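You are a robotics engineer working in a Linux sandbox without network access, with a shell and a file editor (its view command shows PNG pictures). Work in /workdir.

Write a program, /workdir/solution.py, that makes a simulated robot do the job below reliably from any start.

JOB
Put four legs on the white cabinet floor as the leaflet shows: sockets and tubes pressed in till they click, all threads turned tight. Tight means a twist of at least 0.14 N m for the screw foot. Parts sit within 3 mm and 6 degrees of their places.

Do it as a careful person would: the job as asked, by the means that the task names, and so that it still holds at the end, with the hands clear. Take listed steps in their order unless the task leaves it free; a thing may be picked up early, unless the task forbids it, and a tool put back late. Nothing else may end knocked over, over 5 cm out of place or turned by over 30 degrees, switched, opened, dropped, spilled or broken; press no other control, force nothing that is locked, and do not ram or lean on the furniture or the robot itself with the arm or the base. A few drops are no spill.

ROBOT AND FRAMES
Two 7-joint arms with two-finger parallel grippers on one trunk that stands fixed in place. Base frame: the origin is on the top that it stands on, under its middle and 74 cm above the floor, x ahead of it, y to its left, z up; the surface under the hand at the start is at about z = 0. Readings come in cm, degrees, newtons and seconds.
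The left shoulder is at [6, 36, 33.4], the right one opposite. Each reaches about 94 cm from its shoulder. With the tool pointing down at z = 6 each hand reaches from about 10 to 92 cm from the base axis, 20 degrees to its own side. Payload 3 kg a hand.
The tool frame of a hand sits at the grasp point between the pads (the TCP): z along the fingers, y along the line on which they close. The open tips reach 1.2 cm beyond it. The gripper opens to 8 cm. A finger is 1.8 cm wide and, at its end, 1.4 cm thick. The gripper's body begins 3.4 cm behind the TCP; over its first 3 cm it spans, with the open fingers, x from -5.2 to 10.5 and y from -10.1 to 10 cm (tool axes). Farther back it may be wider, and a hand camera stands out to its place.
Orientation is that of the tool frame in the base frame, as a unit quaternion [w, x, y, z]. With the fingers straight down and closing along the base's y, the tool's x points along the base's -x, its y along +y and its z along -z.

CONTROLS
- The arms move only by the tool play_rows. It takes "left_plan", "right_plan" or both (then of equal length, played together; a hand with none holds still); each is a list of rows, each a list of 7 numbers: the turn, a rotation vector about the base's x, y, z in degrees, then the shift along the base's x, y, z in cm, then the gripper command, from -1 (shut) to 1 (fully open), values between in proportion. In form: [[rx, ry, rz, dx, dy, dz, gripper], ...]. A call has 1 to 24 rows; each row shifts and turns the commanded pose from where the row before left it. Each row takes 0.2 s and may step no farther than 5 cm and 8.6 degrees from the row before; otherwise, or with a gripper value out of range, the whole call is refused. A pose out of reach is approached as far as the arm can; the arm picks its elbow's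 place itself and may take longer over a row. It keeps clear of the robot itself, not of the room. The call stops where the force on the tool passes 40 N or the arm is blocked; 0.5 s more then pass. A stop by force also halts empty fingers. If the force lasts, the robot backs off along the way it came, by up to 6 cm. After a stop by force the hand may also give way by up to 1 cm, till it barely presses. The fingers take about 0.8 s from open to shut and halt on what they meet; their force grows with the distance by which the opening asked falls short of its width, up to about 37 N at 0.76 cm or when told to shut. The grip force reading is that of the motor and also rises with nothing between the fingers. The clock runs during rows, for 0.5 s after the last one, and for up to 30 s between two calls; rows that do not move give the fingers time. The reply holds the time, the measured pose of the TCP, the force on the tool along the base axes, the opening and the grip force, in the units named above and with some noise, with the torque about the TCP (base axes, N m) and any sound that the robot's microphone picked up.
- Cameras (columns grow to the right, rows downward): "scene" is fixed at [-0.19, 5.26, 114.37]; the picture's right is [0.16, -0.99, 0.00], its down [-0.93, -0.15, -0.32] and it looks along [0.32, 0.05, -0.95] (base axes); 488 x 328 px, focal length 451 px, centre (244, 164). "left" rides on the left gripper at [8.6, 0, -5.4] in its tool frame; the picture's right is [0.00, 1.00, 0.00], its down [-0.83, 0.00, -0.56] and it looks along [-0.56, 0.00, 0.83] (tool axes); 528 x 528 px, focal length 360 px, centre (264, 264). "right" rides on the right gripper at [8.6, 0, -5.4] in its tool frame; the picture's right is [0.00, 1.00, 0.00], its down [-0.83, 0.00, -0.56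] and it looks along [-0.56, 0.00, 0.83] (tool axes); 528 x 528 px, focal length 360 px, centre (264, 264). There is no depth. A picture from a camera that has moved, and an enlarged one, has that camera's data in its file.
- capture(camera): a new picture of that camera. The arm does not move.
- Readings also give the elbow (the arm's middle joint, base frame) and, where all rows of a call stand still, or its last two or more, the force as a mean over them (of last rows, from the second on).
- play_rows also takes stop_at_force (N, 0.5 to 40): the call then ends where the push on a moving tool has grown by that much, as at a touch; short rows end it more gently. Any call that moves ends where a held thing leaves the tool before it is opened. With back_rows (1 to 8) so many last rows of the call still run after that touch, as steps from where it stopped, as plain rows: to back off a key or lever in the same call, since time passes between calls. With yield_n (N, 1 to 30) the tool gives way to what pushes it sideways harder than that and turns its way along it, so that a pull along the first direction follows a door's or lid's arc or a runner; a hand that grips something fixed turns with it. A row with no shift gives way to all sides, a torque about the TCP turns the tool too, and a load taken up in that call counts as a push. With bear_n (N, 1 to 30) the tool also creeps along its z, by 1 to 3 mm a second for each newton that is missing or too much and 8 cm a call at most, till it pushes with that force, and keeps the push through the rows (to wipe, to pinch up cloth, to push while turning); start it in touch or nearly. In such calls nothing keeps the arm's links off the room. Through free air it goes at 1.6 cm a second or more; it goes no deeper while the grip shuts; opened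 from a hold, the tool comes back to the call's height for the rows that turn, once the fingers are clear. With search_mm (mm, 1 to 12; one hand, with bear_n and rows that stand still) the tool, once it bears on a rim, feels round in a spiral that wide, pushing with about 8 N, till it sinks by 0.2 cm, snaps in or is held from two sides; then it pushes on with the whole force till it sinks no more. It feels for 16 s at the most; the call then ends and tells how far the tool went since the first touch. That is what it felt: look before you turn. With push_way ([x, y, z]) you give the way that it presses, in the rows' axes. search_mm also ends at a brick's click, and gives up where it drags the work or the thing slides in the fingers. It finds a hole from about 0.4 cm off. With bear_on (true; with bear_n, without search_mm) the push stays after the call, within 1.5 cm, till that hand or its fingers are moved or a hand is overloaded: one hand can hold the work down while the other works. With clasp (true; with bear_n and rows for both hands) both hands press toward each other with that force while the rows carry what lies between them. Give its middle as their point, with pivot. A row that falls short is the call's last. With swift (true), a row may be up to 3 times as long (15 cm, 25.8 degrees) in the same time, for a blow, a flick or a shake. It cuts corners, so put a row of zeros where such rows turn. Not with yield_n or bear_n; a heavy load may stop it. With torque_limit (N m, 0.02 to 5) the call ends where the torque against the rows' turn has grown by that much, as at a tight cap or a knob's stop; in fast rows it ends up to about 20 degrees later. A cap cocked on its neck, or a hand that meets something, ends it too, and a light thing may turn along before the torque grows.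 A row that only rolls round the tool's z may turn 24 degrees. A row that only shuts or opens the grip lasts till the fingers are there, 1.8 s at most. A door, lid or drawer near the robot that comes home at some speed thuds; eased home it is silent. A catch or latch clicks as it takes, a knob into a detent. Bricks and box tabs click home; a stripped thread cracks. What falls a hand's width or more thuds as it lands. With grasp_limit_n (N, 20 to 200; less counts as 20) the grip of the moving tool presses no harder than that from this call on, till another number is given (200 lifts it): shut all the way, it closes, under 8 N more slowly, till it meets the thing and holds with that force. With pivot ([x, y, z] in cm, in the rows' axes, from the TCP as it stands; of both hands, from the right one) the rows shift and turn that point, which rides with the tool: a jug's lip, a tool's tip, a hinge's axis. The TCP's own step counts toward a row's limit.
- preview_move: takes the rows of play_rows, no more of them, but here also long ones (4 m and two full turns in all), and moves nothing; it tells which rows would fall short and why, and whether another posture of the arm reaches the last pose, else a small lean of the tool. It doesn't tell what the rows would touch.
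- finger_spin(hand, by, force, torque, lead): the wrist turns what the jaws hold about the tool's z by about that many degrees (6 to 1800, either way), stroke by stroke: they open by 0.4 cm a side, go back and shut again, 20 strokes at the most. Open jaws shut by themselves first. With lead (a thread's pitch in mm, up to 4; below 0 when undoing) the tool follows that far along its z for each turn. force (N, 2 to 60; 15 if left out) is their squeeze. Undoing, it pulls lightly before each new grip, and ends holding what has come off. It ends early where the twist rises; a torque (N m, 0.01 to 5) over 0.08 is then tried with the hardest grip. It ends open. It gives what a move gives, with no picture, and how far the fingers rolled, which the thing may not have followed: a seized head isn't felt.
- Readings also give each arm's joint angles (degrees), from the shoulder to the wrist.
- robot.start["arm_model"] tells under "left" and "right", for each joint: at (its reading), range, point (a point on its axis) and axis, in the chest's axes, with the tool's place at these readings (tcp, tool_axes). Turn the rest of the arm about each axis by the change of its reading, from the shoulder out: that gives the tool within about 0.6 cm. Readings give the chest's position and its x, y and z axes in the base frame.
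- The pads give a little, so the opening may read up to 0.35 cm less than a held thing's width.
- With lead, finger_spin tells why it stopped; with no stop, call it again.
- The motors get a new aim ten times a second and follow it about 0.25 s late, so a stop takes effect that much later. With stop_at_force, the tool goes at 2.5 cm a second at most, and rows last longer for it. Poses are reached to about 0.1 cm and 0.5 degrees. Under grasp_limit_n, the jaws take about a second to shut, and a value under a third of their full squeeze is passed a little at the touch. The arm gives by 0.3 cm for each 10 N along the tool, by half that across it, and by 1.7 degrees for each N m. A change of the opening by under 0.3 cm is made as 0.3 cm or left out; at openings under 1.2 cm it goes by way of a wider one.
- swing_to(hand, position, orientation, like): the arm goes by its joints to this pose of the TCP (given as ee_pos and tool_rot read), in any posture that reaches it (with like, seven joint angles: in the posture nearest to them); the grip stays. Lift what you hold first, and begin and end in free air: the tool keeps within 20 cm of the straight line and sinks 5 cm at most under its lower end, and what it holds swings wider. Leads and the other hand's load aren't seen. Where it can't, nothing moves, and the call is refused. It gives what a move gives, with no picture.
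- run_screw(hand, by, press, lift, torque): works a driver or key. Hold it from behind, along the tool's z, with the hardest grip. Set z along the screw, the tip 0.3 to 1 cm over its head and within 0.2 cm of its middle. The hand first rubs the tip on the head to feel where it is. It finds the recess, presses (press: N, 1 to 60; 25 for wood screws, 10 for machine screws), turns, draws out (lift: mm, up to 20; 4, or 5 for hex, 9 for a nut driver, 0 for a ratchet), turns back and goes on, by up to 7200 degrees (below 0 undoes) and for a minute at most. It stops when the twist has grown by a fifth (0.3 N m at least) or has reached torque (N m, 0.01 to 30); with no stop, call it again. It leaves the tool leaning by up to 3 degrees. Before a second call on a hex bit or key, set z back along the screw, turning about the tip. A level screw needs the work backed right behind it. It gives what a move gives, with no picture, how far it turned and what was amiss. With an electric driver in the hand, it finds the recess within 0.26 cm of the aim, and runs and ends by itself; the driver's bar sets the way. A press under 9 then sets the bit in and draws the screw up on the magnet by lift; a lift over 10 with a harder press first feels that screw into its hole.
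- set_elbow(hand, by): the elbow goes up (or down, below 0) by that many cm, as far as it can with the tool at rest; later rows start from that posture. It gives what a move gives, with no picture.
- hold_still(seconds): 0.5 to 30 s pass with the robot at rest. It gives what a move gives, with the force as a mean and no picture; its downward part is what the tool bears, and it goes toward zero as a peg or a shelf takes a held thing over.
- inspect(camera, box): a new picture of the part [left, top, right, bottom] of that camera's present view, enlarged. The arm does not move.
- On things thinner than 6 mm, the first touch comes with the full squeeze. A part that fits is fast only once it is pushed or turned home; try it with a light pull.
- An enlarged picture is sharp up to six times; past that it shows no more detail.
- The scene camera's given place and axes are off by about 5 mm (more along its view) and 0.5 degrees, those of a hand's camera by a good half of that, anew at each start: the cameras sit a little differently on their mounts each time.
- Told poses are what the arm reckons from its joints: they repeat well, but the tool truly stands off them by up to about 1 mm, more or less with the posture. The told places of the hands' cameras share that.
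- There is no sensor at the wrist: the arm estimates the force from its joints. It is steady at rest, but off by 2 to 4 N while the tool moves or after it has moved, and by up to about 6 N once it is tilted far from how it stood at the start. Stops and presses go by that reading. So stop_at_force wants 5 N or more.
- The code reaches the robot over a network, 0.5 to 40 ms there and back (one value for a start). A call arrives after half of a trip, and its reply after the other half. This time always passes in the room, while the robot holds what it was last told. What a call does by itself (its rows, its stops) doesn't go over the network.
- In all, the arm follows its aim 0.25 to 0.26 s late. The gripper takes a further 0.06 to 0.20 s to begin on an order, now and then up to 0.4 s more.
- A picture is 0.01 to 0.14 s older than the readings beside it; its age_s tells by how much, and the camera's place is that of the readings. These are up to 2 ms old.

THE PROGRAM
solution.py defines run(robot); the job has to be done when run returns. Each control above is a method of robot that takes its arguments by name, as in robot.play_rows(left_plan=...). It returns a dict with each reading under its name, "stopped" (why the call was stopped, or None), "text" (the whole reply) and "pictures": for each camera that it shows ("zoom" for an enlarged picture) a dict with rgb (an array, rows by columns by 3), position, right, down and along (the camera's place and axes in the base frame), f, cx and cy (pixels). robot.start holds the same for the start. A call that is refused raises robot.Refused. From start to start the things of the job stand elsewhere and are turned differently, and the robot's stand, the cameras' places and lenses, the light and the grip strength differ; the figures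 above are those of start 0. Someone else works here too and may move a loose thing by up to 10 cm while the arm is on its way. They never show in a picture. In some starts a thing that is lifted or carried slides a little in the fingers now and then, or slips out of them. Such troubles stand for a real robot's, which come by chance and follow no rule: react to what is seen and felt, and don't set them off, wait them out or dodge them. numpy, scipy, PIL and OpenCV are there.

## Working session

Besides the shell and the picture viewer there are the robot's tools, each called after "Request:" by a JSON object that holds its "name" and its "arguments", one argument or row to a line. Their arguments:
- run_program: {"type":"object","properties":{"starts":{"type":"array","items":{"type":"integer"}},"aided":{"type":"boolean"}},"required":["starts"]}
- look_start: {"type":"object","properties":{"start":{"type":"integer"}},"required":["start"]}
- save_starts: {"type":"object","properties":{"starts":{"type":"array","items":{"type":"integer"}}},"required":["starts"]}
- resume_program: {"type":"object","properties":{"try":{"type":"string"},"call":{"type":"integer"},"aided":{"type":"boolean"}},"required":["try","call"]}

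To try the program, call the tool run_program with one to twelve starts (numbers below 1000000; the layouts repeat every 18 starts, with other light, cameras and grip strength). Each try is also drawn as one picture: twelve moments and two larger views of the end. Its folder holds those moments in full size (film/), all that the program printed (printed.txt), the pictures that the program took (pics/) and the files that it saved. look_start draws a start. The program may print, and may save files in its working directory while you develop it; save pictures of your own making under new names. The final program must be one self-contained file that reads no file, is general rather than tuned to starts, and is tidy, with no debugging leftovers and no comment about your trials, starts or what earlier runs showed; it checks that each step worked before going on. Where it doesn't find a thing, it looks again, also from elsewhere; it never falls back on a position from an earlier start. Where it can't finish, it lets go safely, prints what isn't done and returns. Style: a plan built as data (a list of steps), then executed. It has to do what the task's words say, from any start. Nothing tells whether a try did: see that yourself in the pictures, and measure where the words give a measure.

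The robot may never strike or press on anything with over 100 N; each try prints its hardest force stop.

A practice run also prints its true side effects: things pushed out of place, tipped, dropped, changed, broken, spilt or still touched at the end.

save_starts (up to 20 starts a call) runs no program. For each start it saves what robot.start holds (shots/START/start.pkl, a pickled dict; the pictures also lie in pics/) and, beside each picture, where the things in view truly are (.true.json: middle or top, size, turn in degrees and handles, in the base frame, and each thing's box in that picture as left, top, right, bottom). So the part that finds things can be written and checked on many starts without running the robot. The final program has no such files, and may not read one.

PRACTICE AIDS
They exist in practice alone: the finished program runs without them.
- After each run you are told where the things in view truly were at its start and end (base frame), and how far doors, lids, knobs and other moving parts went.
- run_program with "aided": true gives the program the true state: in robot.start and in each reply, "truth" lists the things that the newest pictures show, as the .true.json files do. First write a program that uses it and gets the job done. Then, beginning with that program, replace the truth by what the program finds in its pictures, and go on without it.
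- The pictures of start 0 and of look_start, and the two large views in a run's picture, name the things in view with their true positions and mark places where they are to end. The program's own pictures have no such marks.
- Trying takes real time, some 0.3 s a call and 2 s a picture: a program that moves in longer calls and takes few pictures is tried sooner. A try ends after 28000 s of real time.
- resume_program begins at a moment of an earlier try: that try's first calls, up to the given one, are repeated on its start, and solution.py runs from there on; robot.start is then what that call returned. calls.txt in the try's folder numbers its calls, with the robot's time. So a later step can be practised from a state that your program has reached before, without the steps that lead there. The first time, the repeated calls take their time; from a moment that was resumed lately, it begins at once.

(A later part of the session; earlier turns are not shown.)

Request:
{"name": "run_program", "arguments": {
  "starts": [200,201,202,203,204,205,206,207,208,209,210,211]
}}

```text
start 200: the program ran to its end; ended at 1598 s after 752 calls; force stops 0; side effects: none; picture: runs/033_start200/film.png
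truly, at the start (base frame, cm): leg socket middle [23.0, 26.5, 3.8], turned -90.0 degrees; leg socket middle [25.6, 44.5, 3.6], turned -88.0 degrees; leg socket middle [24.9, -44.0, 2.0], turned -74.0 degrees; leg socket middle [26.3, -30.7, 3.8], turned 33.0 degrees; leg tube middle [34.9, 30.7, 3.2], turned -144.0 degrees; leg tube middle [16.7, 49.4, 1.7], turned 49.0 degrees; leg tube middle [2.1, -22.6, 1.7], turned -162.0 degrees; leg tube middle [37.8, -30.7, 3.2], turned 157.0 degrees; screw foot middle [41.7, 26.5, 3.8], turned -90.0 degrees; screw foot middle [46.0, 34.0, 3.8], turned -25.0 degrees; screw foot middle [41.7, -22.5, 3.8], turned -90.0 degrees; screw foot middle [49.4, -40.1, 1.9], turned 55.0 degrees; leg leaflet middle [60.7, 0.2, 13.3], turned -92.0 degrees
truly, at the end (base frame, cm): leg socket middle [36.2, -9.5, 4.3], turned -90.0 degrees; leg socket middle [21.2, -9.5, 4.3], turned -90.0 degrees; leg socket middle [21.2, 13.5, 4.3], turned -90.0 degrees; leg socket middle [36.2, 13.5, 4.3], turned 90.0 degrees; leg tube middle [36.2, -9.5, 8.3], turned 112.0 degrees; leg tube middle [36.2, 13.5, 8.3], turned -139.0 degrees; leg tube middle [21.2, 13.5, 8.3], turned -73.0 degrees; screw foot middle [36.2, 13.5, 11.7], turned -104.0 degrees; screw foot middle [21.2, 13.5, 11.7], turned 52.0 degrees; screw foot middle [36.2, -9.5, 11.7], turned -104.0 degrees; screw foot middle [21.2, -9.5, 11.7], turned -58.0 degrees
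All four legs are fitted and tight.

start 201: the program ran to its end; ended at 1437 s after 651 calls; force stops 2, the hardest at 44 N; side effects: none; picture: runs/033_start201/film.png
truly, at the start (base frame, cm): leg socket middle [28.0, 36.5, 3.8], turned -90.0 degrees; leg socket middle [28.0, 47.0, 3.8], turned -90.0 degrees; leg socket middle [17.0, -16.6, 2.0], turned -179.0 degrees; leg socket middle [32.6, -20.8, 3.8], turned -128.0 degrees; leg tube middle [47.0, 40.4, 3.2], turned -85.0 degrees; leg tube middle [44.0, 53.3, 3.2], turned 171.0 degrees; leg tube middle [38.0, -12.5, 5.6], turned -90.0 degrees; leg tube middle [44.8, -29.8, 3.2], turned 75.0 degrees; screw foot middle [42.0, 33.6, 3.8], turned -141.0 degrees; screw foot middle [51.6, 52.8, 3.8], turned -140.0 degrees; screw foot middle [30.3, -9.4, 3.8], turned 161.0 degrees; screw foot middle [42.5, -22.8, 3.8], turned -86.0 degrees; leg leaflet middle [65.6, 9.7, 13.3], turned -93.0 degrees; leg kit board middle [35.5, 12.0, 1.8], turned -90.0 degrees; cabinet floor middle [33.7, 12.0, 2.4], turned -90.0 degrees
truly, at the end (base frame, cm): leg socket middle [26.2, 23.5, 4.3], turned -90.0 degrees; leg socket middle [26.2, 0.5, 4.3], turned -90.0 degrees; leg socket middle [41.2, 23.5, 4.3], turned 90.0 degrees; leg socket middle [41.2, 0.5, 4.3], turned -90.0 degrees; leg tube middle [26.2, 0.5, 8.3], turned -28.0 degrees; leg tube middle [41.2, 23.5, 8.3], turned 60.0 degrees; leg tube middle [41.2, 0.5, 8.3], turned -90.0 degrees; leg tube middle [26.2, 23.5, 8.3], turned -31.0 degrees; screw foot middle [26.2, 23.5, 11.7], turned -125.0 degrees; screw foot middle [26.2, 0.5, 11.7], turned 131.0 degrees; screw foot middle [41.2, 23.5, 11.7], turned -136.0 degrees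; screw foot middle [41.2, 0.5, 11.7], turned -98.0 degrees
All four legs are fitted and tight.

start 202: the program ran to its end; ended at 1441 s after 670 calls; force stops 1, the hardest at 40 N; side effects: none; picture: runs/033_start202/film.png
truly, at the start (base frame, cm): leg socket middle [28.0, 36.5, 3.8], turned -90.0 degrees; leg socket middle [29.6, 55.9, 2.8], turned -114.0 degrees; leg socket middle [17.6, -14.0, 2.8], turned 144.0 degrees; leg socket middle [23.6, -29.2, 3.5], turned 103.0 degrees; leg tube middle [49.1, 40.2, 3.2], turned -124.0 degrees; leg tube middle [38.9, 53.1, 3.2], turned -117.0 degrees; leg tube middle [33.9, -10.2, 5.6], turned 151.0 degrees; leg tube middle [38.0, -23.0, 5.6], turned -90.0 degrees; screw foot middle [46.1, 33.2, 3.8], turned -99.0 degrees; screw foot middle [49.4, 53.6, 3.8], turned -40.0 degrees; screw foot middle [41.6, -16.2, 3.8], turned 140.0 degrees; screw foot middle [49.7, -20.6, 3.8], turned 88.0 degrees; leg leaflet middle [65.7, 10.1, 13.3], turned -89.0 degrees; cabinet floor middle [33.7, 12.0, 2.4], turned -90.0 degrees; leg kit board middle [35.5, 12.0, 1.8], turned -90.0 degrees
truly, at the end (base frame, cm): leg socket middle [41.2, 0.5, 4.3], turned -90.0 degrees; leg socket middle [41.2, 23.5, 4.3], turned -90.0 degrees; leg socket middle [26.2, 23.5, 4.3], turned 90.0 degrees; leg socket middle [26.2, 0.5, 4.3], turned 90.0 degrees; leg tube middle [26.2, 23.5, 8.3], turned -30.0 degrees; leg tube middle [41.2, 0.5, 8.3], turned 180.0 degrees; leg tube middle [41.2, 23.5, 8.3], turned -105.0 degrees; screw foot middle [26.2, 0.5, 11.7], turned -126.0 degrees; screw foot middle [26.2, 23.5, 11.7], turned -8.0 degrees; screw foot middle [41.2, 23.5, 11.7], turned 140.0 degrees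; screw foot middle [41.2, 0.5, 11.7], turned 133.0 degrees
All four legs are fitted and tight.

start 203: the program ran to its end; ended at 1090 s after 855 calls; force stops 0; side effects: none; picture: runs/033_start203/film.png
truly, at the start (base frame, cm): leg socket middle [28.0, 26.5, 3.8], turned -90.0 degrees; leg socket middle [29.8, 44.9, 2.8], turned 6.0 degrees; leg socket middle [18.4, -27.6, 2.8], turned -112.0 degrees; leg socket middle [28.6, -40.3, 2.8], turned 39.0 degrees; leg tube middle [38.5, 33.0, 3.2], turned 87.0 degrees; leg tube middle [22.6, 43.2, 3.2], turned 30.0 degrees; leg tube middle [38.0, -22.5, 5.6], turned -90.0 degrees; leg tube middle [38.0, -33.0, 5.6], turned -90.0 degrees; screw foot middle [44.5, 42.9, 3.8], turned -77.0 degrees; screw foot middle [46.7, -22.5, 3.8], turned -90.0 degrees; screw foot middle [49.6, -40.4, 3.8], turned -13.0 degrees; leg leaflet middle [65.5, 2.1, 13.3], turned -93.0 degrees; cabinet floor middle [33.7, 2.0, 2.4], turned -90.0 degrees; leg kit board middle [35.5, 2.0, 1.8], turned -90.0 degrees
truly, at the end (base frame, cm): leg socket middle [41.2, -9.5, 4.3], turned -90.0 degrees; leg socket middle [41.2, 13.5, 4.3], turned 90.0 degrees; leg socket middle [26.2, 13.5, 4.3], turned 90.0 degrees; leg tube middle [38.5, 33.0, 3.2], turned 87.0 degrees; leg tube middle [22.6, 43.2, 3.2], turned 30.0 degrees; leg tube middle [38.0, -22.5, 5.6], turned -90.0 degrees; leg tube middle [38.0, -33.0, 5.6], turned -90.0 degrees; screw foot middle [42.8, 25.6, 3.8], turned -162.0 degrees; screw foot middle [46.7, -22.5, 3.8], turned -90.0 degrees; screw foot middle [49.6, -40.4, 3.8], turned -13.0 degrees
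Setback in "press in the near right socket": the socket slipped out of the fingers.
Setback in "press in the near right socket": no socket was found.
Setback in "press in the near right socket": no socket was found.
Setback in "press in the near right socket": no socket was found.
Setback in "press in the near right socket": no socket was found.
Setback in "press in the near right socket": no socket was found.
Setback in "press in the near right socket": no socket was found.
Not done: press in the near right socket; press in the far right tube; press in the far left tube; press in the near left tube; press in the near right tube; screw in the far right foot; screw in the far left foot; screw in the near left foot; screw in the near right foot; check the legs.

start 204: the program ran to its end; ended at 1606 s after 804 calls; force stops 1, the hardest at 41 N; side effects: none; picture: runs/033_start204/film.png
truly, at the start (base frame, cm): leg socket middle [28.0, 31.5, 3.8], turned -90.0 degrees; leg socket middle [28.0, 42.0, 3.8], turned -90.0 degrees; leg socket middle [27.5, -37.1, 2.8], turned 36.0 degrees; leg socket middle [27.6, -23.3, 3.5], turned 115.0 degrees; leg tube middle [38.0, 31.5, 5.6], turned -90.0 degrees; leg tube middle [25.2, 48.8, 3.2], turned 95.0 degrees; leg tube middle [38.0, -17.5, 5.6], turned -90.0 degrees; leg tube middle [43.8, -34.0, 3.2], turned -116.0 degrees; screw foot middle [46.7, 31.5, 3.8], turned -90.0 degrees; screw foot middle [40.0, 58.4, 2.3], turned -56.0 degrees; screw foot middle [43.7, -20.1, 3.8], turned 0.0 degrees; screw foot middle [50.8, -28.7, 3.8], turned 113.0 degrees; leg leaflet middle [65.5, 2.2, 13.3], turned -89.0 degrees; leg kit board middle [35.5, 7.0, 1.8], turned -90.0 degrees; cabinet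 floor middle [33.7, 7.0, 2.4], turned -90.0 degrees
truly, at the end (base frame, cm): leg socket middle [41.2, -4.5, 4.3], turned -90.0 degrees; leg socket middle [26.2, 18.5, 4.3], turned -90.0 degrees; leg socket middle [26.2, -4.5, 4.3], turned -90.0 degrees; leg socket middle [41.2, 18.5, 4.3], turned 90.0 degrees; leg tube middle [41.2, 18.5, 8.3], turned -104.0 degrees; leg tube middle [26.2, -4.5, 8.3], turned 15.0 degrees; leg tube middle [41.2, -4.5, 8.3], turned -90.0 degrees; leg tube middle [26.2, 18.5, 8.3], turned -96.0 degrees; screw foot middle [26.2, 18.5, 11.7], turned -121.0 degrees; screw foot middle [26.2, -4.5, 11.7], turned 4.0 degrees; screw foot middle [41.2, -4.5, 11.7], turned 1.0 degrees; screw foot middle [41.2, 18.5, 11.7], turned -178.0 degrees
Setback in "press in the near right tube": the tube slipped out of the fingers.
Setback in "screw in the near right foot": a foot no longer lies where it was seen.
All four legs are fitted and tight.

start 205: the program ran to its end; ended at 1446 s after 683 calls; force stops 2, the hardest at 41 N; side effects: none; picture: runs/033_start205/film.png
truly, at the start (base frame, cm): leg socket middle [28.0, 16.5, 3.8], turned -90.0 degrees; leg socket middle [33.4, 34.4, 3.6], turned -105.0 degrees; leg socket middle [19.4, -41.3, 3.6], turned 170.0 degrees; leg socket middle [24.6, -50.6, 3.6], turned 87.0 degrees; leg tube middle [48.7, 22.9, 3.2], turned -89.0 degrees; leg tube middle [38.0, 27.0, 5.6], turned -90.0 degrees; leg tube middle [26.3, -27.7, 3.2], turned -97.0 degrees; leg tube middle [38.0, -43.0, 5.6], turned -90.0 degrees; screw foot middle [45.3, 13.4, 3.8], turned 11.0 degrees; screw foot middle [49.5, 31.6, 3.8], turned 8.0 degrees; screw foot middle [49.9, -32.9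, 3.8], turned -112.0 degrees; screw foot middle [42.4, -50.7, 3.8], turned 14.0 degrees; leg leaflet middle [64.6, -10.1, 13.3], turned -92.0 degrees; cabinet floor middle [33.7, -8.0, 2.4], turned -90.0 degrees; leg kit board middle [35.5, -8.0, 1.8], turned -90.0 degrees
truly, at the end (base frame, cm): leg socket middle [41.2, -19.5, 4.3], turned -90.0 degrees; leg socket middle [41.2, 3.5, 4.3], turned -90.0 degrees; leg socket middle [26.2, -19.5, 4.3], turned -90.0 degrees; leg socket middle [26.2, 3.5, 4.3], turned 90.0 degrees; leg tube middle [26.2, 3.5, 8.3], turned -60.0 degrees; leg tube middle [41.2, -19.5, 8.3], turned 165.0 degrees; leg tube middle [26.2, -19.5, 8.3], turned 115.0 degrees; leg tube middle [41.2, 3.5, 8.3], turned -90.0 degrees; screw foot middle [26.2, 3.5, 11.7], turned -18.0 degrees; screw foot middle [26.2, -19.5, 11.7], turned -81.0 degrees; screw foot middle [41.2, 3.5, 11.7], turned -96.0 degrees; screw foot middle [41.2, -19.5, 11.7], turned 44.0 degrees
All four legs are fitted and tight.

start 206: the program ran to its end; ended at 1453 s after 669 calls; force stops 3, the hardest at 43 N; side effects: none; picture: runs/033_start206/film.png
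truly, at the start (base frame, cm): leg socket middle [28.0, 26.5, 3.8], turned -90.0 degrees; leg socket middle [36.0, 47.2, 2.0], turned 94.0 degrees; leg socket middle [18.5, -23.0, 2.8], turned 66.0 degrees; leg socket middle [27.4, -40.0, 2.9], turned -179.0 degrees; leg tube middle [40.6, 30.9, 3.2], turned -81.0 degrees; leg tube middle [46.4, 44.6, 3.2], turned 105.0 degrees; leg tube middle [41.7, -18.9, 3.2], turned -166.0 degrees; leg tube middle [42.9, -37.7, 3.2], turned 9.0 degrees; screw foot middle [47.2, 29.8, 3.8], turned -19.0 degrees; screw foot middle [46.7, 37.0, 3.8], turned -90.0 degrees; screw foot middle [49.9, -29.6, 3.8], turned 95.0 degrees; screw foot middle [51.6, -39.8, 3.8], turned 57.0 degrees; leg leaflet middle [63.2, 4.9, 13.3], turned -90.0 degrees; cabinet floor middle [33.7, 2.0, 2.4], turned -90.0 degrees; leg kit board middle [35.5, 2.0, 1.8], turned -90.0 degrees
truly, at the end (base frame, cm): leg socket middle [41.2, -9.5, 4.3], turned -90.0 degrees; leg socket middle [41.2, 13.5, 4.3], turned 90.0 degrees; leg socket middle [26.2, 13.5, 4.3], turned -90.0 degrees; leg socket middle [26.2, -9.5, 4.3], turned 90.0 degrees; leg tube middle [26.2, 13.5, 8.3], turned -30.0 degrees; leg tube middle [41.2, 13.5, 8.3], turned -149.0 degrees; leg tube middle [26.2, -9.5, 8.3], turned 135.0 degrees; leg tube middle [41.2, -9.5, 8.3], turned -89.0 degrees; screw foot middle [26.2, -9.5, 11.7], turned -50.0 degrees; screw foot middle [41.2, -9.5, 11.7], turned -119.0 degrees; screw foot middle [26.2, 13.5, 11.7], turned -160.0 degrees; screw foot middle [41.2, 13.5, 11.7], turned 133.0 degrees
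All four legs are fitted and tight.

start 207: the program ran to its end; ended at 1451 s after 670 calls; force stops 0; side effects: none; picture: runs/033_start207/film.png
truly, at the start (base frame, cm): leg socket middle [28.0, 26.5, 3.8], turned -90.0 degrees; leg socket middle [28.0, 37.0, 3.8], turned -90.0 degrees; leg socket middle [26.2, -43.0, 2.0], turned -95.0 degrees; leg socket middle [20.3, -27.0, 2.9], turned 75.0 degrees; leg tube middle [42.3, 33.3, 3.2], turned -13.0 degrees; leg tube middle [34.6, 43.9, 3.2], turned -57.0 degrees; leg tube middle [42.7, -26.5, 3.2], turned -7.0 degrees; leg tube middle [52.7, -47.2, 1.7], turned 147.0 degrees; screw foot middle [46.7, 26.5, 3.8], turned -90.0 degrees; screw foot middle [51.1, 37.0, 3.8], turned 22.0 degrees; screw foot middle [46.7, -22.5, 3.8], turned -90.0 degrees; screw foot middle [54.0, -52.6, 2.3], turned 173.0 degrees; leg leaflet middle [63.3, 6.8, 13.3], turned -90.0 degrees; cabinet floor middle [33.7, 2.0, 2.4], turned -90.0 degrees; leg kit board middle [35.5, 2.0, 1.8], turned -90.0 degrees
truly, at the end (base frame, cm): leg socket middle [41.2, -9.5, 4.3], turned -90.0 degrees; leg socket middle [41.2, 13.5, 4.3], turned -90.0 degrees; leg socket middle [26.2, 13.5, 4.3], turned -90.0 degrees; leg socket middle [26.2, -9.5, 4.3], turned 90.0 degrees; leg tube middle [26.2, 13.5, 8.3], turned -105.0 degrees; leg tube middle [41.2, -9.5, 8.3], turned -121.0 degrees; leg tube middle [41.2, 13.5, 8.3], turned 139.0 degrees; leg tube middle [26.2, -9.5, 8.3], turned 4.0 degrees; screw foot middle [26.2, 13.5, 11.7], turned -92.0 degrees; screw foot middle [41.2, -9.5, 11.7], turned -52.0 degrees; screw foot middle [41.2, 13.5, 11.7], turned -62.0 degrees; screw foot middle [26.2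, -9.5, 11.7], turned 82.0 degrees
All four legs are fitted and tight.

start 208: the program ran to its end; ended at 1799 s after 941 calls; force stops 0; side effects: none; picture: runs/033_start208/film.png
truly, at the start (base frame, cm): leg socket middle [28.0, 26.5, 3.8], turned -90.0 degrees; leg socket middle [28.0, 37.0, 3.8], turned -90.0 degrees; leg socket middle [26.2, -43.1, 2.0], turned 89.0 degrees; leg socket middle [19.0, -33.1, 2.8], turned -130.0 degrees; leg tube middle [38.0, 26.5, 5.6], turned -90.0 degrees; leg tube middle [26.5, 44.3, 3.2], turned 127.0 degrees; leg tube middle [44.4, -27.1, 3.2], turned -122.0 degrees; leg tube middle [48.5, -40.3, 3.2], turned 80.0 degrees; screw foot middle [46.8, 31.8, 3.8], turned 126.0 degrees; screw foot middle [46.9, 40.9, 3.8], turned -148.0 degrees; screw foot middle [46.4, -19.2, 3.8], turned -1.0 degrees; screw foot middle [39.5, -39.5, 3.8], turned 165.0 degrees; leg leaflet middle [63.7, -0.4, 13.3], turned -90.0 degrees; cabinet floor middle [33.7, 2.0, 2.4], turned -90.0 degrees; leg kit board middle [35.5, 2.0, 1.8], turned -90.0 degrees
truly, at the end (base frame, cm): leg socket middle [41.2, -9.5, 4.3], turned -90.0 degrees; leg socket middle [41.2, 13.5, 4.3], turned -90.0 degrees; leg socket middle [26.2, 13.5, 4.3], turned 90.0 degrees; leg socket middle [26.2, -9.5, 4.3], turned 90.0 degrees; leg tube middle [41.2, -9.5, 8.3], turned -105.0 degrees; leg tube middle [26.2, 13.5, 8.3], turned -45.0 degrees; leg tube middle [26.2, -9.5, 8.3], turned 45.0 degrees; leg tube middle [41.2, 13.5, 8.3], turned -60.0 degrees; screw foot middle [26.2, -9.5, 11.7], turned 37.0 degrees; screw foot middle [41.2, 13.5, 11.7], turned -164.0 degrees; screw foot middle [41.2, -9.5, 11.7], turned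 15.0 degrees; screw foot middle [26.2, 13.5, 11.7], turned -161.0 degrees
Setback in "press in the near right socket": the fingers did not close on the socket as planned.
Setback in "press in the near right socket": the fingers did not close on the socket as planned.
Setback in "press in the near right socket": the socket slipped out of the fingers.
Setback in "press in the far right tube": the tube slipped out of the fingers.
All four legs are fitted and tight.

start 209: the program ran to its end; ended at 1699 s after 832 calls; force stops 0; side effects: none; picture: runs/033_start209/film.png
truly, at the start (base frame, cm): leg socket middle [28.0, 26.5, 3.8], turned -90.0 degrees; leg socket middle [28.0, 37.0, 3.8], turned -90.0 degrees; leg socket middle [36.0, -41.7, 2.8], turned 42.0 degrees; leg socket middle [24.3, -35.5, 3.8], turned -143.0 degrees; leg tube middle [38.0, 26.5, 5.6], turned -90.0 degrees; leg tube middle [27.2, 45.3, 3.2], turned -170.0 degrees; leg tube middle [19.6, -20.2, 3.2], turned 116.0 degrees; leg tube middle [50.3, -48.2, 1.7], turned 107.0 degrees; screw foot middle [47.8, 32.9, 3.8], turned -146.0 degrees; screw foot middle [47.3, 54.7, 2.3], turned 173.0 degrees; screw foot middle [49.9, -26.9, 3.8], turned 22.0 degrees; screw foot middle [42.1, -30.8, 3.8], turned 93.0 degrees; leg leaflet middle [65.1, 2.4, 13.3], turned -89.0 degrees; cabinet floor middle [33.7, 2.0, 2.4], turned -90.0 degrees; leg kit board middle [35.5, 2.0, 1.8], turned -90.0 degrees
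truly, at the end (base frame, cm): leg socket middle [41.2, -9.5, 4.3], turned -90.0 degrees; leg socket middle [26.2, 13.5, 4.3], turned -90.0 degrees; leg socket middle [41.2, 13.5, 4.3], turned 90.0 degrees; leg socket middle [26.2, -9.5, 4.3], turned 90.0 degrees; leg tube middle [41.2, -9.5, 8.3], turned -119.0 degrees; leg tube middle [26.2, 13.5, 8.3], turned -45.0 degrees; leg tube middle [26.2, -9.5, 8.3], turned -50.0 degrees; leg tube middle [41.2, 13.5, 8.3], turned 99.0 degrees; screw foot middle [41.2, -9.5, 11.7], turned 124.0 degrees; screw foot middle [26.2, -9.5, 11.7], turned 117.0 degrees; screw foot middle [41.2, 13.5, 11.7], turned 70.0 degrees; screw foot middle [26.2, 13.5, 11.7], turned 111.0 degrees
Setback in "press in the near right tube": a tube no longer lies where it was seen.
Setback in "press in the near right tube": the right arm was stopped on its way: stopped (right hand): the arm was blocked (arm near the robot's body); the commanded pose is now the measured one.
All four legs are fitted and tight.

start 210: the program ran to its end; ended at 1645 s after 782 calls; force stops 2, the hardest at 41 N; side effects: none; picture: runs/033_start210/film.png
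truly, at the start (base frame, cm): leg socket middle [28.0, 36.5, 3.8], turned -90.0 degrees; leg socket middle [28.0, 47.0, 3.8], turned -90.0 degrees; leg socket middle [28.0, -12.5, 3.8], turned -90.0 degrees; leg socket middle [14.4, -19.8, 2.4], turned 152.0 degrees; leg tube middle [38.6, 40.6, 3.2], turned -89.0 degrees; leg tube middle [38.0, 53.9, 3.2], turned -95.0 degrees; leg tube middle [40.0, -8.6, 3.2], turned -94.0 degrees; leg tube middle [40.9, -29.4, 3.2], turned 75.0 degrees; screw foot middle [46.1, 39.6, 3.8], turned 151.0 degrees; screw foot middle [46.6, 54.1, 3.8], turned 179.0 degrees; screw foot middle [46.7, -17.9, 3.8], turned 111.0 degrees; screw foot middle [47.5, -29.3, 3.8], turned 120.0 degrees; leg leaflet middle [65.3, 13.7, 13.3], turned -91.0 degrees; cabinet floor middle [33.7, 12.0, 2.4], turned -90.0 degrees; leg kit board middle [35.5, 12.0, 1.8], turned -90.0 degrees
truly, at the end (base frame, cm): leg socket middle [41.2, 23.5, 4.3], turned -90.0 degrees; leg socket middle [26.2, 23.5, 4.3], turned -90.0 degrees; leg socket middle [41.2, 0.5, 4.3], turned -90.0 degrees; leg socket middle [26.2, 0.5, 4.3], turned -90.0 degrees; leg tube middle [26.2, 23.5, 8.3], turned -149.0 degrees; leg tube middle [41.2, 23.5, 8.3], turned -160.0 degrees; leg tube middle [41.2, 0.5, 8.3], turned -91.0 degrees; screw foot middle [26.2, 0.5, 11.7], turned 34.0 degrees; screw foot middle [41.2, 0.5, 11.7], turned 75.0 degrees; screw foot middle [41.2, 23.5, 11.7], turned 144.0 degrees; screw foot middle [26.2, 23.5, 11.7], turned 166.0 degrees
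All four legs are fitted and tight.

start 211: the program ran to its end; ended at 1517 s after 718 calls; force stops 1, the hardest at 41 N; side effects: none; picture: runs/033_start211/film.png
truly, at the start (base frame, cm): leg socket middle [28.0, 26.5, 3.8], turned -90.0 degrees; leg socket middle [28.0, 37.0, 3.8], turned -90.0 degrees; leg socket middle [20.7, -35.2, 3.5], turned -174.0 degrees; leg socket middle [36.4, -40.0, 2.8], turned -172.0 degrees; leg tube middle [42.3, 24.0, 3.2], turned -171.0 degrees; leg tube middle [46.5, 47.9, 2.4], turned -164.0 degrees; leg tube middle [38.0, -22.5, 5.6], turned -90.0 degrees; leg tube middle [38.0, -33.0, 5.6], turned -90.0 degrees; screw foot middle [39.5, 33.6, 3.8], turned -53.0 degrees; screw foot middle [30.7, 56.2, 2.3], turned 44.0 degrees; screw foot middle [46.7, -22.5, 3.8], turned -90.0 degrees; screw foot middle [49.8, -34.3, 3.8], turned 42.0 degrees; leg leaflet middle [64.7, -5.4, 13.3], turned -87.0 degrees; cabinet floor middle [33.7, 2.0, 2.4], turned -90.0 degrees; leg kit board middle [35.5, 2.0, 1.8], turned -90.0 degrees
truly, at the end (base frame, cm): leg socket middle [41.2, -9.5, 4.3], turned -90.0 degrees; leg socket middle [41.2, 13.5, 4.3], turned -90.0 degrees; leg socket middle [26.2, -9.5, 4.3], turned 90.0 degrees; leg socket middle [26.2, 13.5, 4.3], turned -90.0 degrees; leg tube middle [26.2, -9.5, 8.3], turned -41.0 degrees; leg tube middle [26.2, 13.5, 8.3], turned -28.0 degrees; leg tube middle [41.2, -9.5, 8.3], turned -75.0 degrees; leg tube middle [41.2, 13.5, 8.3], turned -46.0 degrees; screw foot middle [26.2, 13.5, 11.7], turned -82.0 degrees; screw foot middle [26.2, -9.5, 11.7], turned -48.0 degrees; screw foot middle [41.2, 13.5, 11.7], turned -60.0 degrees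; screw foot middle [41.2, -9.5, 11.7], turned 54.0 degrees
Setback in "check the legs": the tube of the near right leg was not seen to sit right.
All four legs are fitted and tight.
```

```bash
cd /workdir && ls runs/033_start203 runs/033_start203/film && cat runs/033_start203/printed.txt && wc -l runs/033_start203/calls.txt && ls runs/033_start203/pics | tail -40
```

```text
runs/033_start203:
calls.txt
film
film.png
pics
printed.txt
solution.py

runs/033_start203/film:
00_0s.png
01_36s.png
02_85s.png
03_130s.png
04_195s.png
05_278s.png
06_348s.png
07_479s.png
08_665s.png
09_821s.png
10_963s.png
11_1090s.png
Setback in "press in the near right socket": the socket slipped out of the fingers.
Setback in "press in the near right socket": no socket was found.
Setback in "press in the near right socket": no socket was found.
Setback in "press in the near right socket": no socket was found.
Setback in "press in the near right socket": no socket was found.
Setback in "press in the near right socket": no socket was found.
Setback in "press in the near right socket": no socket was found.
Not done: press in the near right socket; press in the far right tube; press in the far left tube; press in the near left tube; press in the near right tube; screw in the far right foot; screw in the far left foot; screw in the near left foot; screw in the near right foot; check the legs.
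855 runs/033_start203/calls.txt
849_left.json
849_left.png
852_left.json
852_left.png
856_right.json
856_right.png
859_right.json
859_right.png
862_right.json
862_right.png
865_right.json
865_right.png
868_right.json
868_right.png
871_right.json
871_right.png
874_right.json
874_right.png
877_right.json
877_right.png
880_right.json
880_right.png
883_right.json
883_right.png
886_right.json
886_right.png
889_right.json
889_right.png
893_left.json
893_left.png
897_left.json
897_left.png
900_left.json
900_left.png
903_left.json
903_left.png
906_left.json
906_left.png
909_left.json
909_left.png
```

```bash
cd /workdir && wc -l src/*.py && cat src/j_*.py
```

```text
   189 src/a_geometry.py
   108 src/b_kit.py
   164 src/c_body.py
   353 src/d_arm.py
   232 src/e_sight.py
   276 src/f_parts.py
   254 src/g_grasps.py
   201 src/h_looking.py
   297 src/i_skills.py
    89 src/j_plan.py
  2163 total


# --------------------------------------------------------------------------------------------
# The plan
# --------------------------------------------------------------------------------------------

SIGHT_DOUBT = 0.15


def check_legs(space):
    """Look at each leg from two sides and measure how its parts sit."""
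    for name, leg in LEGS.items():
        parts = [part for part in space.parts
                 if part.fitted and stands_in(homes(space, part.kind, leg), part)]
        arm = space.arms[int(leg[1] < 0)]
        views = look_closely(space, arm, parts[1])
        for part in parts:
            where, quality = fit(part, views, space.things(but=part), STANDING_DOUBT, by_colour=0)
            aside, above, turned = offsets_from(homes(space, part.kind, leg), where)
            if quality < BORNE_OUT or max(aside, abs(above)) > 0.3 + SIGHT_DOUBT or turned > 6:
                raise Setback(f'the {part.kind.name} of the {name} leg was not seen to sit right')


def free_hands(space):
    """Lay down whatever a hand holds; where there is no better place, right below it."""
    for arm in space.arms:
        try:
            if arm.load:
                lay_aside(space, arm)
        except Setback:
            if arm.load:
                arm.move(shifted(arm.tool, -arm.tool[2, 3] * UP), stop_at_force=6)
                draw_back(arm, arm.opening + LET_GO)


def withdraw(space):
    free_hands(space)
    for arm in sorted(space.arms, key=lambda arm: -np.abs(arm.joints - PARKED).max()):
        space.park(arm)


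@dataclass
class Step:
    name: str
    action: object
    arguments: tuple = ()


PLAN = [
    Step('find the cabinet floor and the parts', take_bearings),
    *(Step(f'press in the {name} socket', fit_part, (SOCKET, leg, press_home))
      for name, leg in LEGS.items()),
    *(Step(f'press in the {name} tube', fit_part, (TUBE, leg, press_home))
      for name, leg in LEGS.items()),
    *(Step(f'screw in the {name} foot', fit_part, (FOOT, leg, screw_tight))
      for name, leg in LEGS.items()),
    Step('check the legs', check_legs),
]
ATTEMPTS = 7


def carry_out(space, step):
    """Try a step till it has worked; after a setback, begin with empty hands and a fresh look."""
    space.sounds.clear()
    for attempt in range(ATTEMPTS):
        try:
            if attempt and space.parts:
                free_hands(space)
                survey(space)
            step.action(space, *step.arguments)
            return True
        except (Setback, ValueError) as setback:    # the latter: a picture with nothing to go by
            print(f'Setback in "{step.name}": {setback}.')
    return False


def run(robot):
    space, to_do = Workspace(robot), list(PLAN)
    while to_do and carry_out(space, to_do[0]):
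        to_do.pop(0)
    not_done = [step.name for step in to_do]
    try:
        withdraw(space)
    except Setback as setback:
        not_done.append(f'draw the arms back ({setback})')
    if not_done:
        print(f'Not done: {"; ".join(not_done)}.')
    else:
        print('All four legs are fitted and tight.')
```

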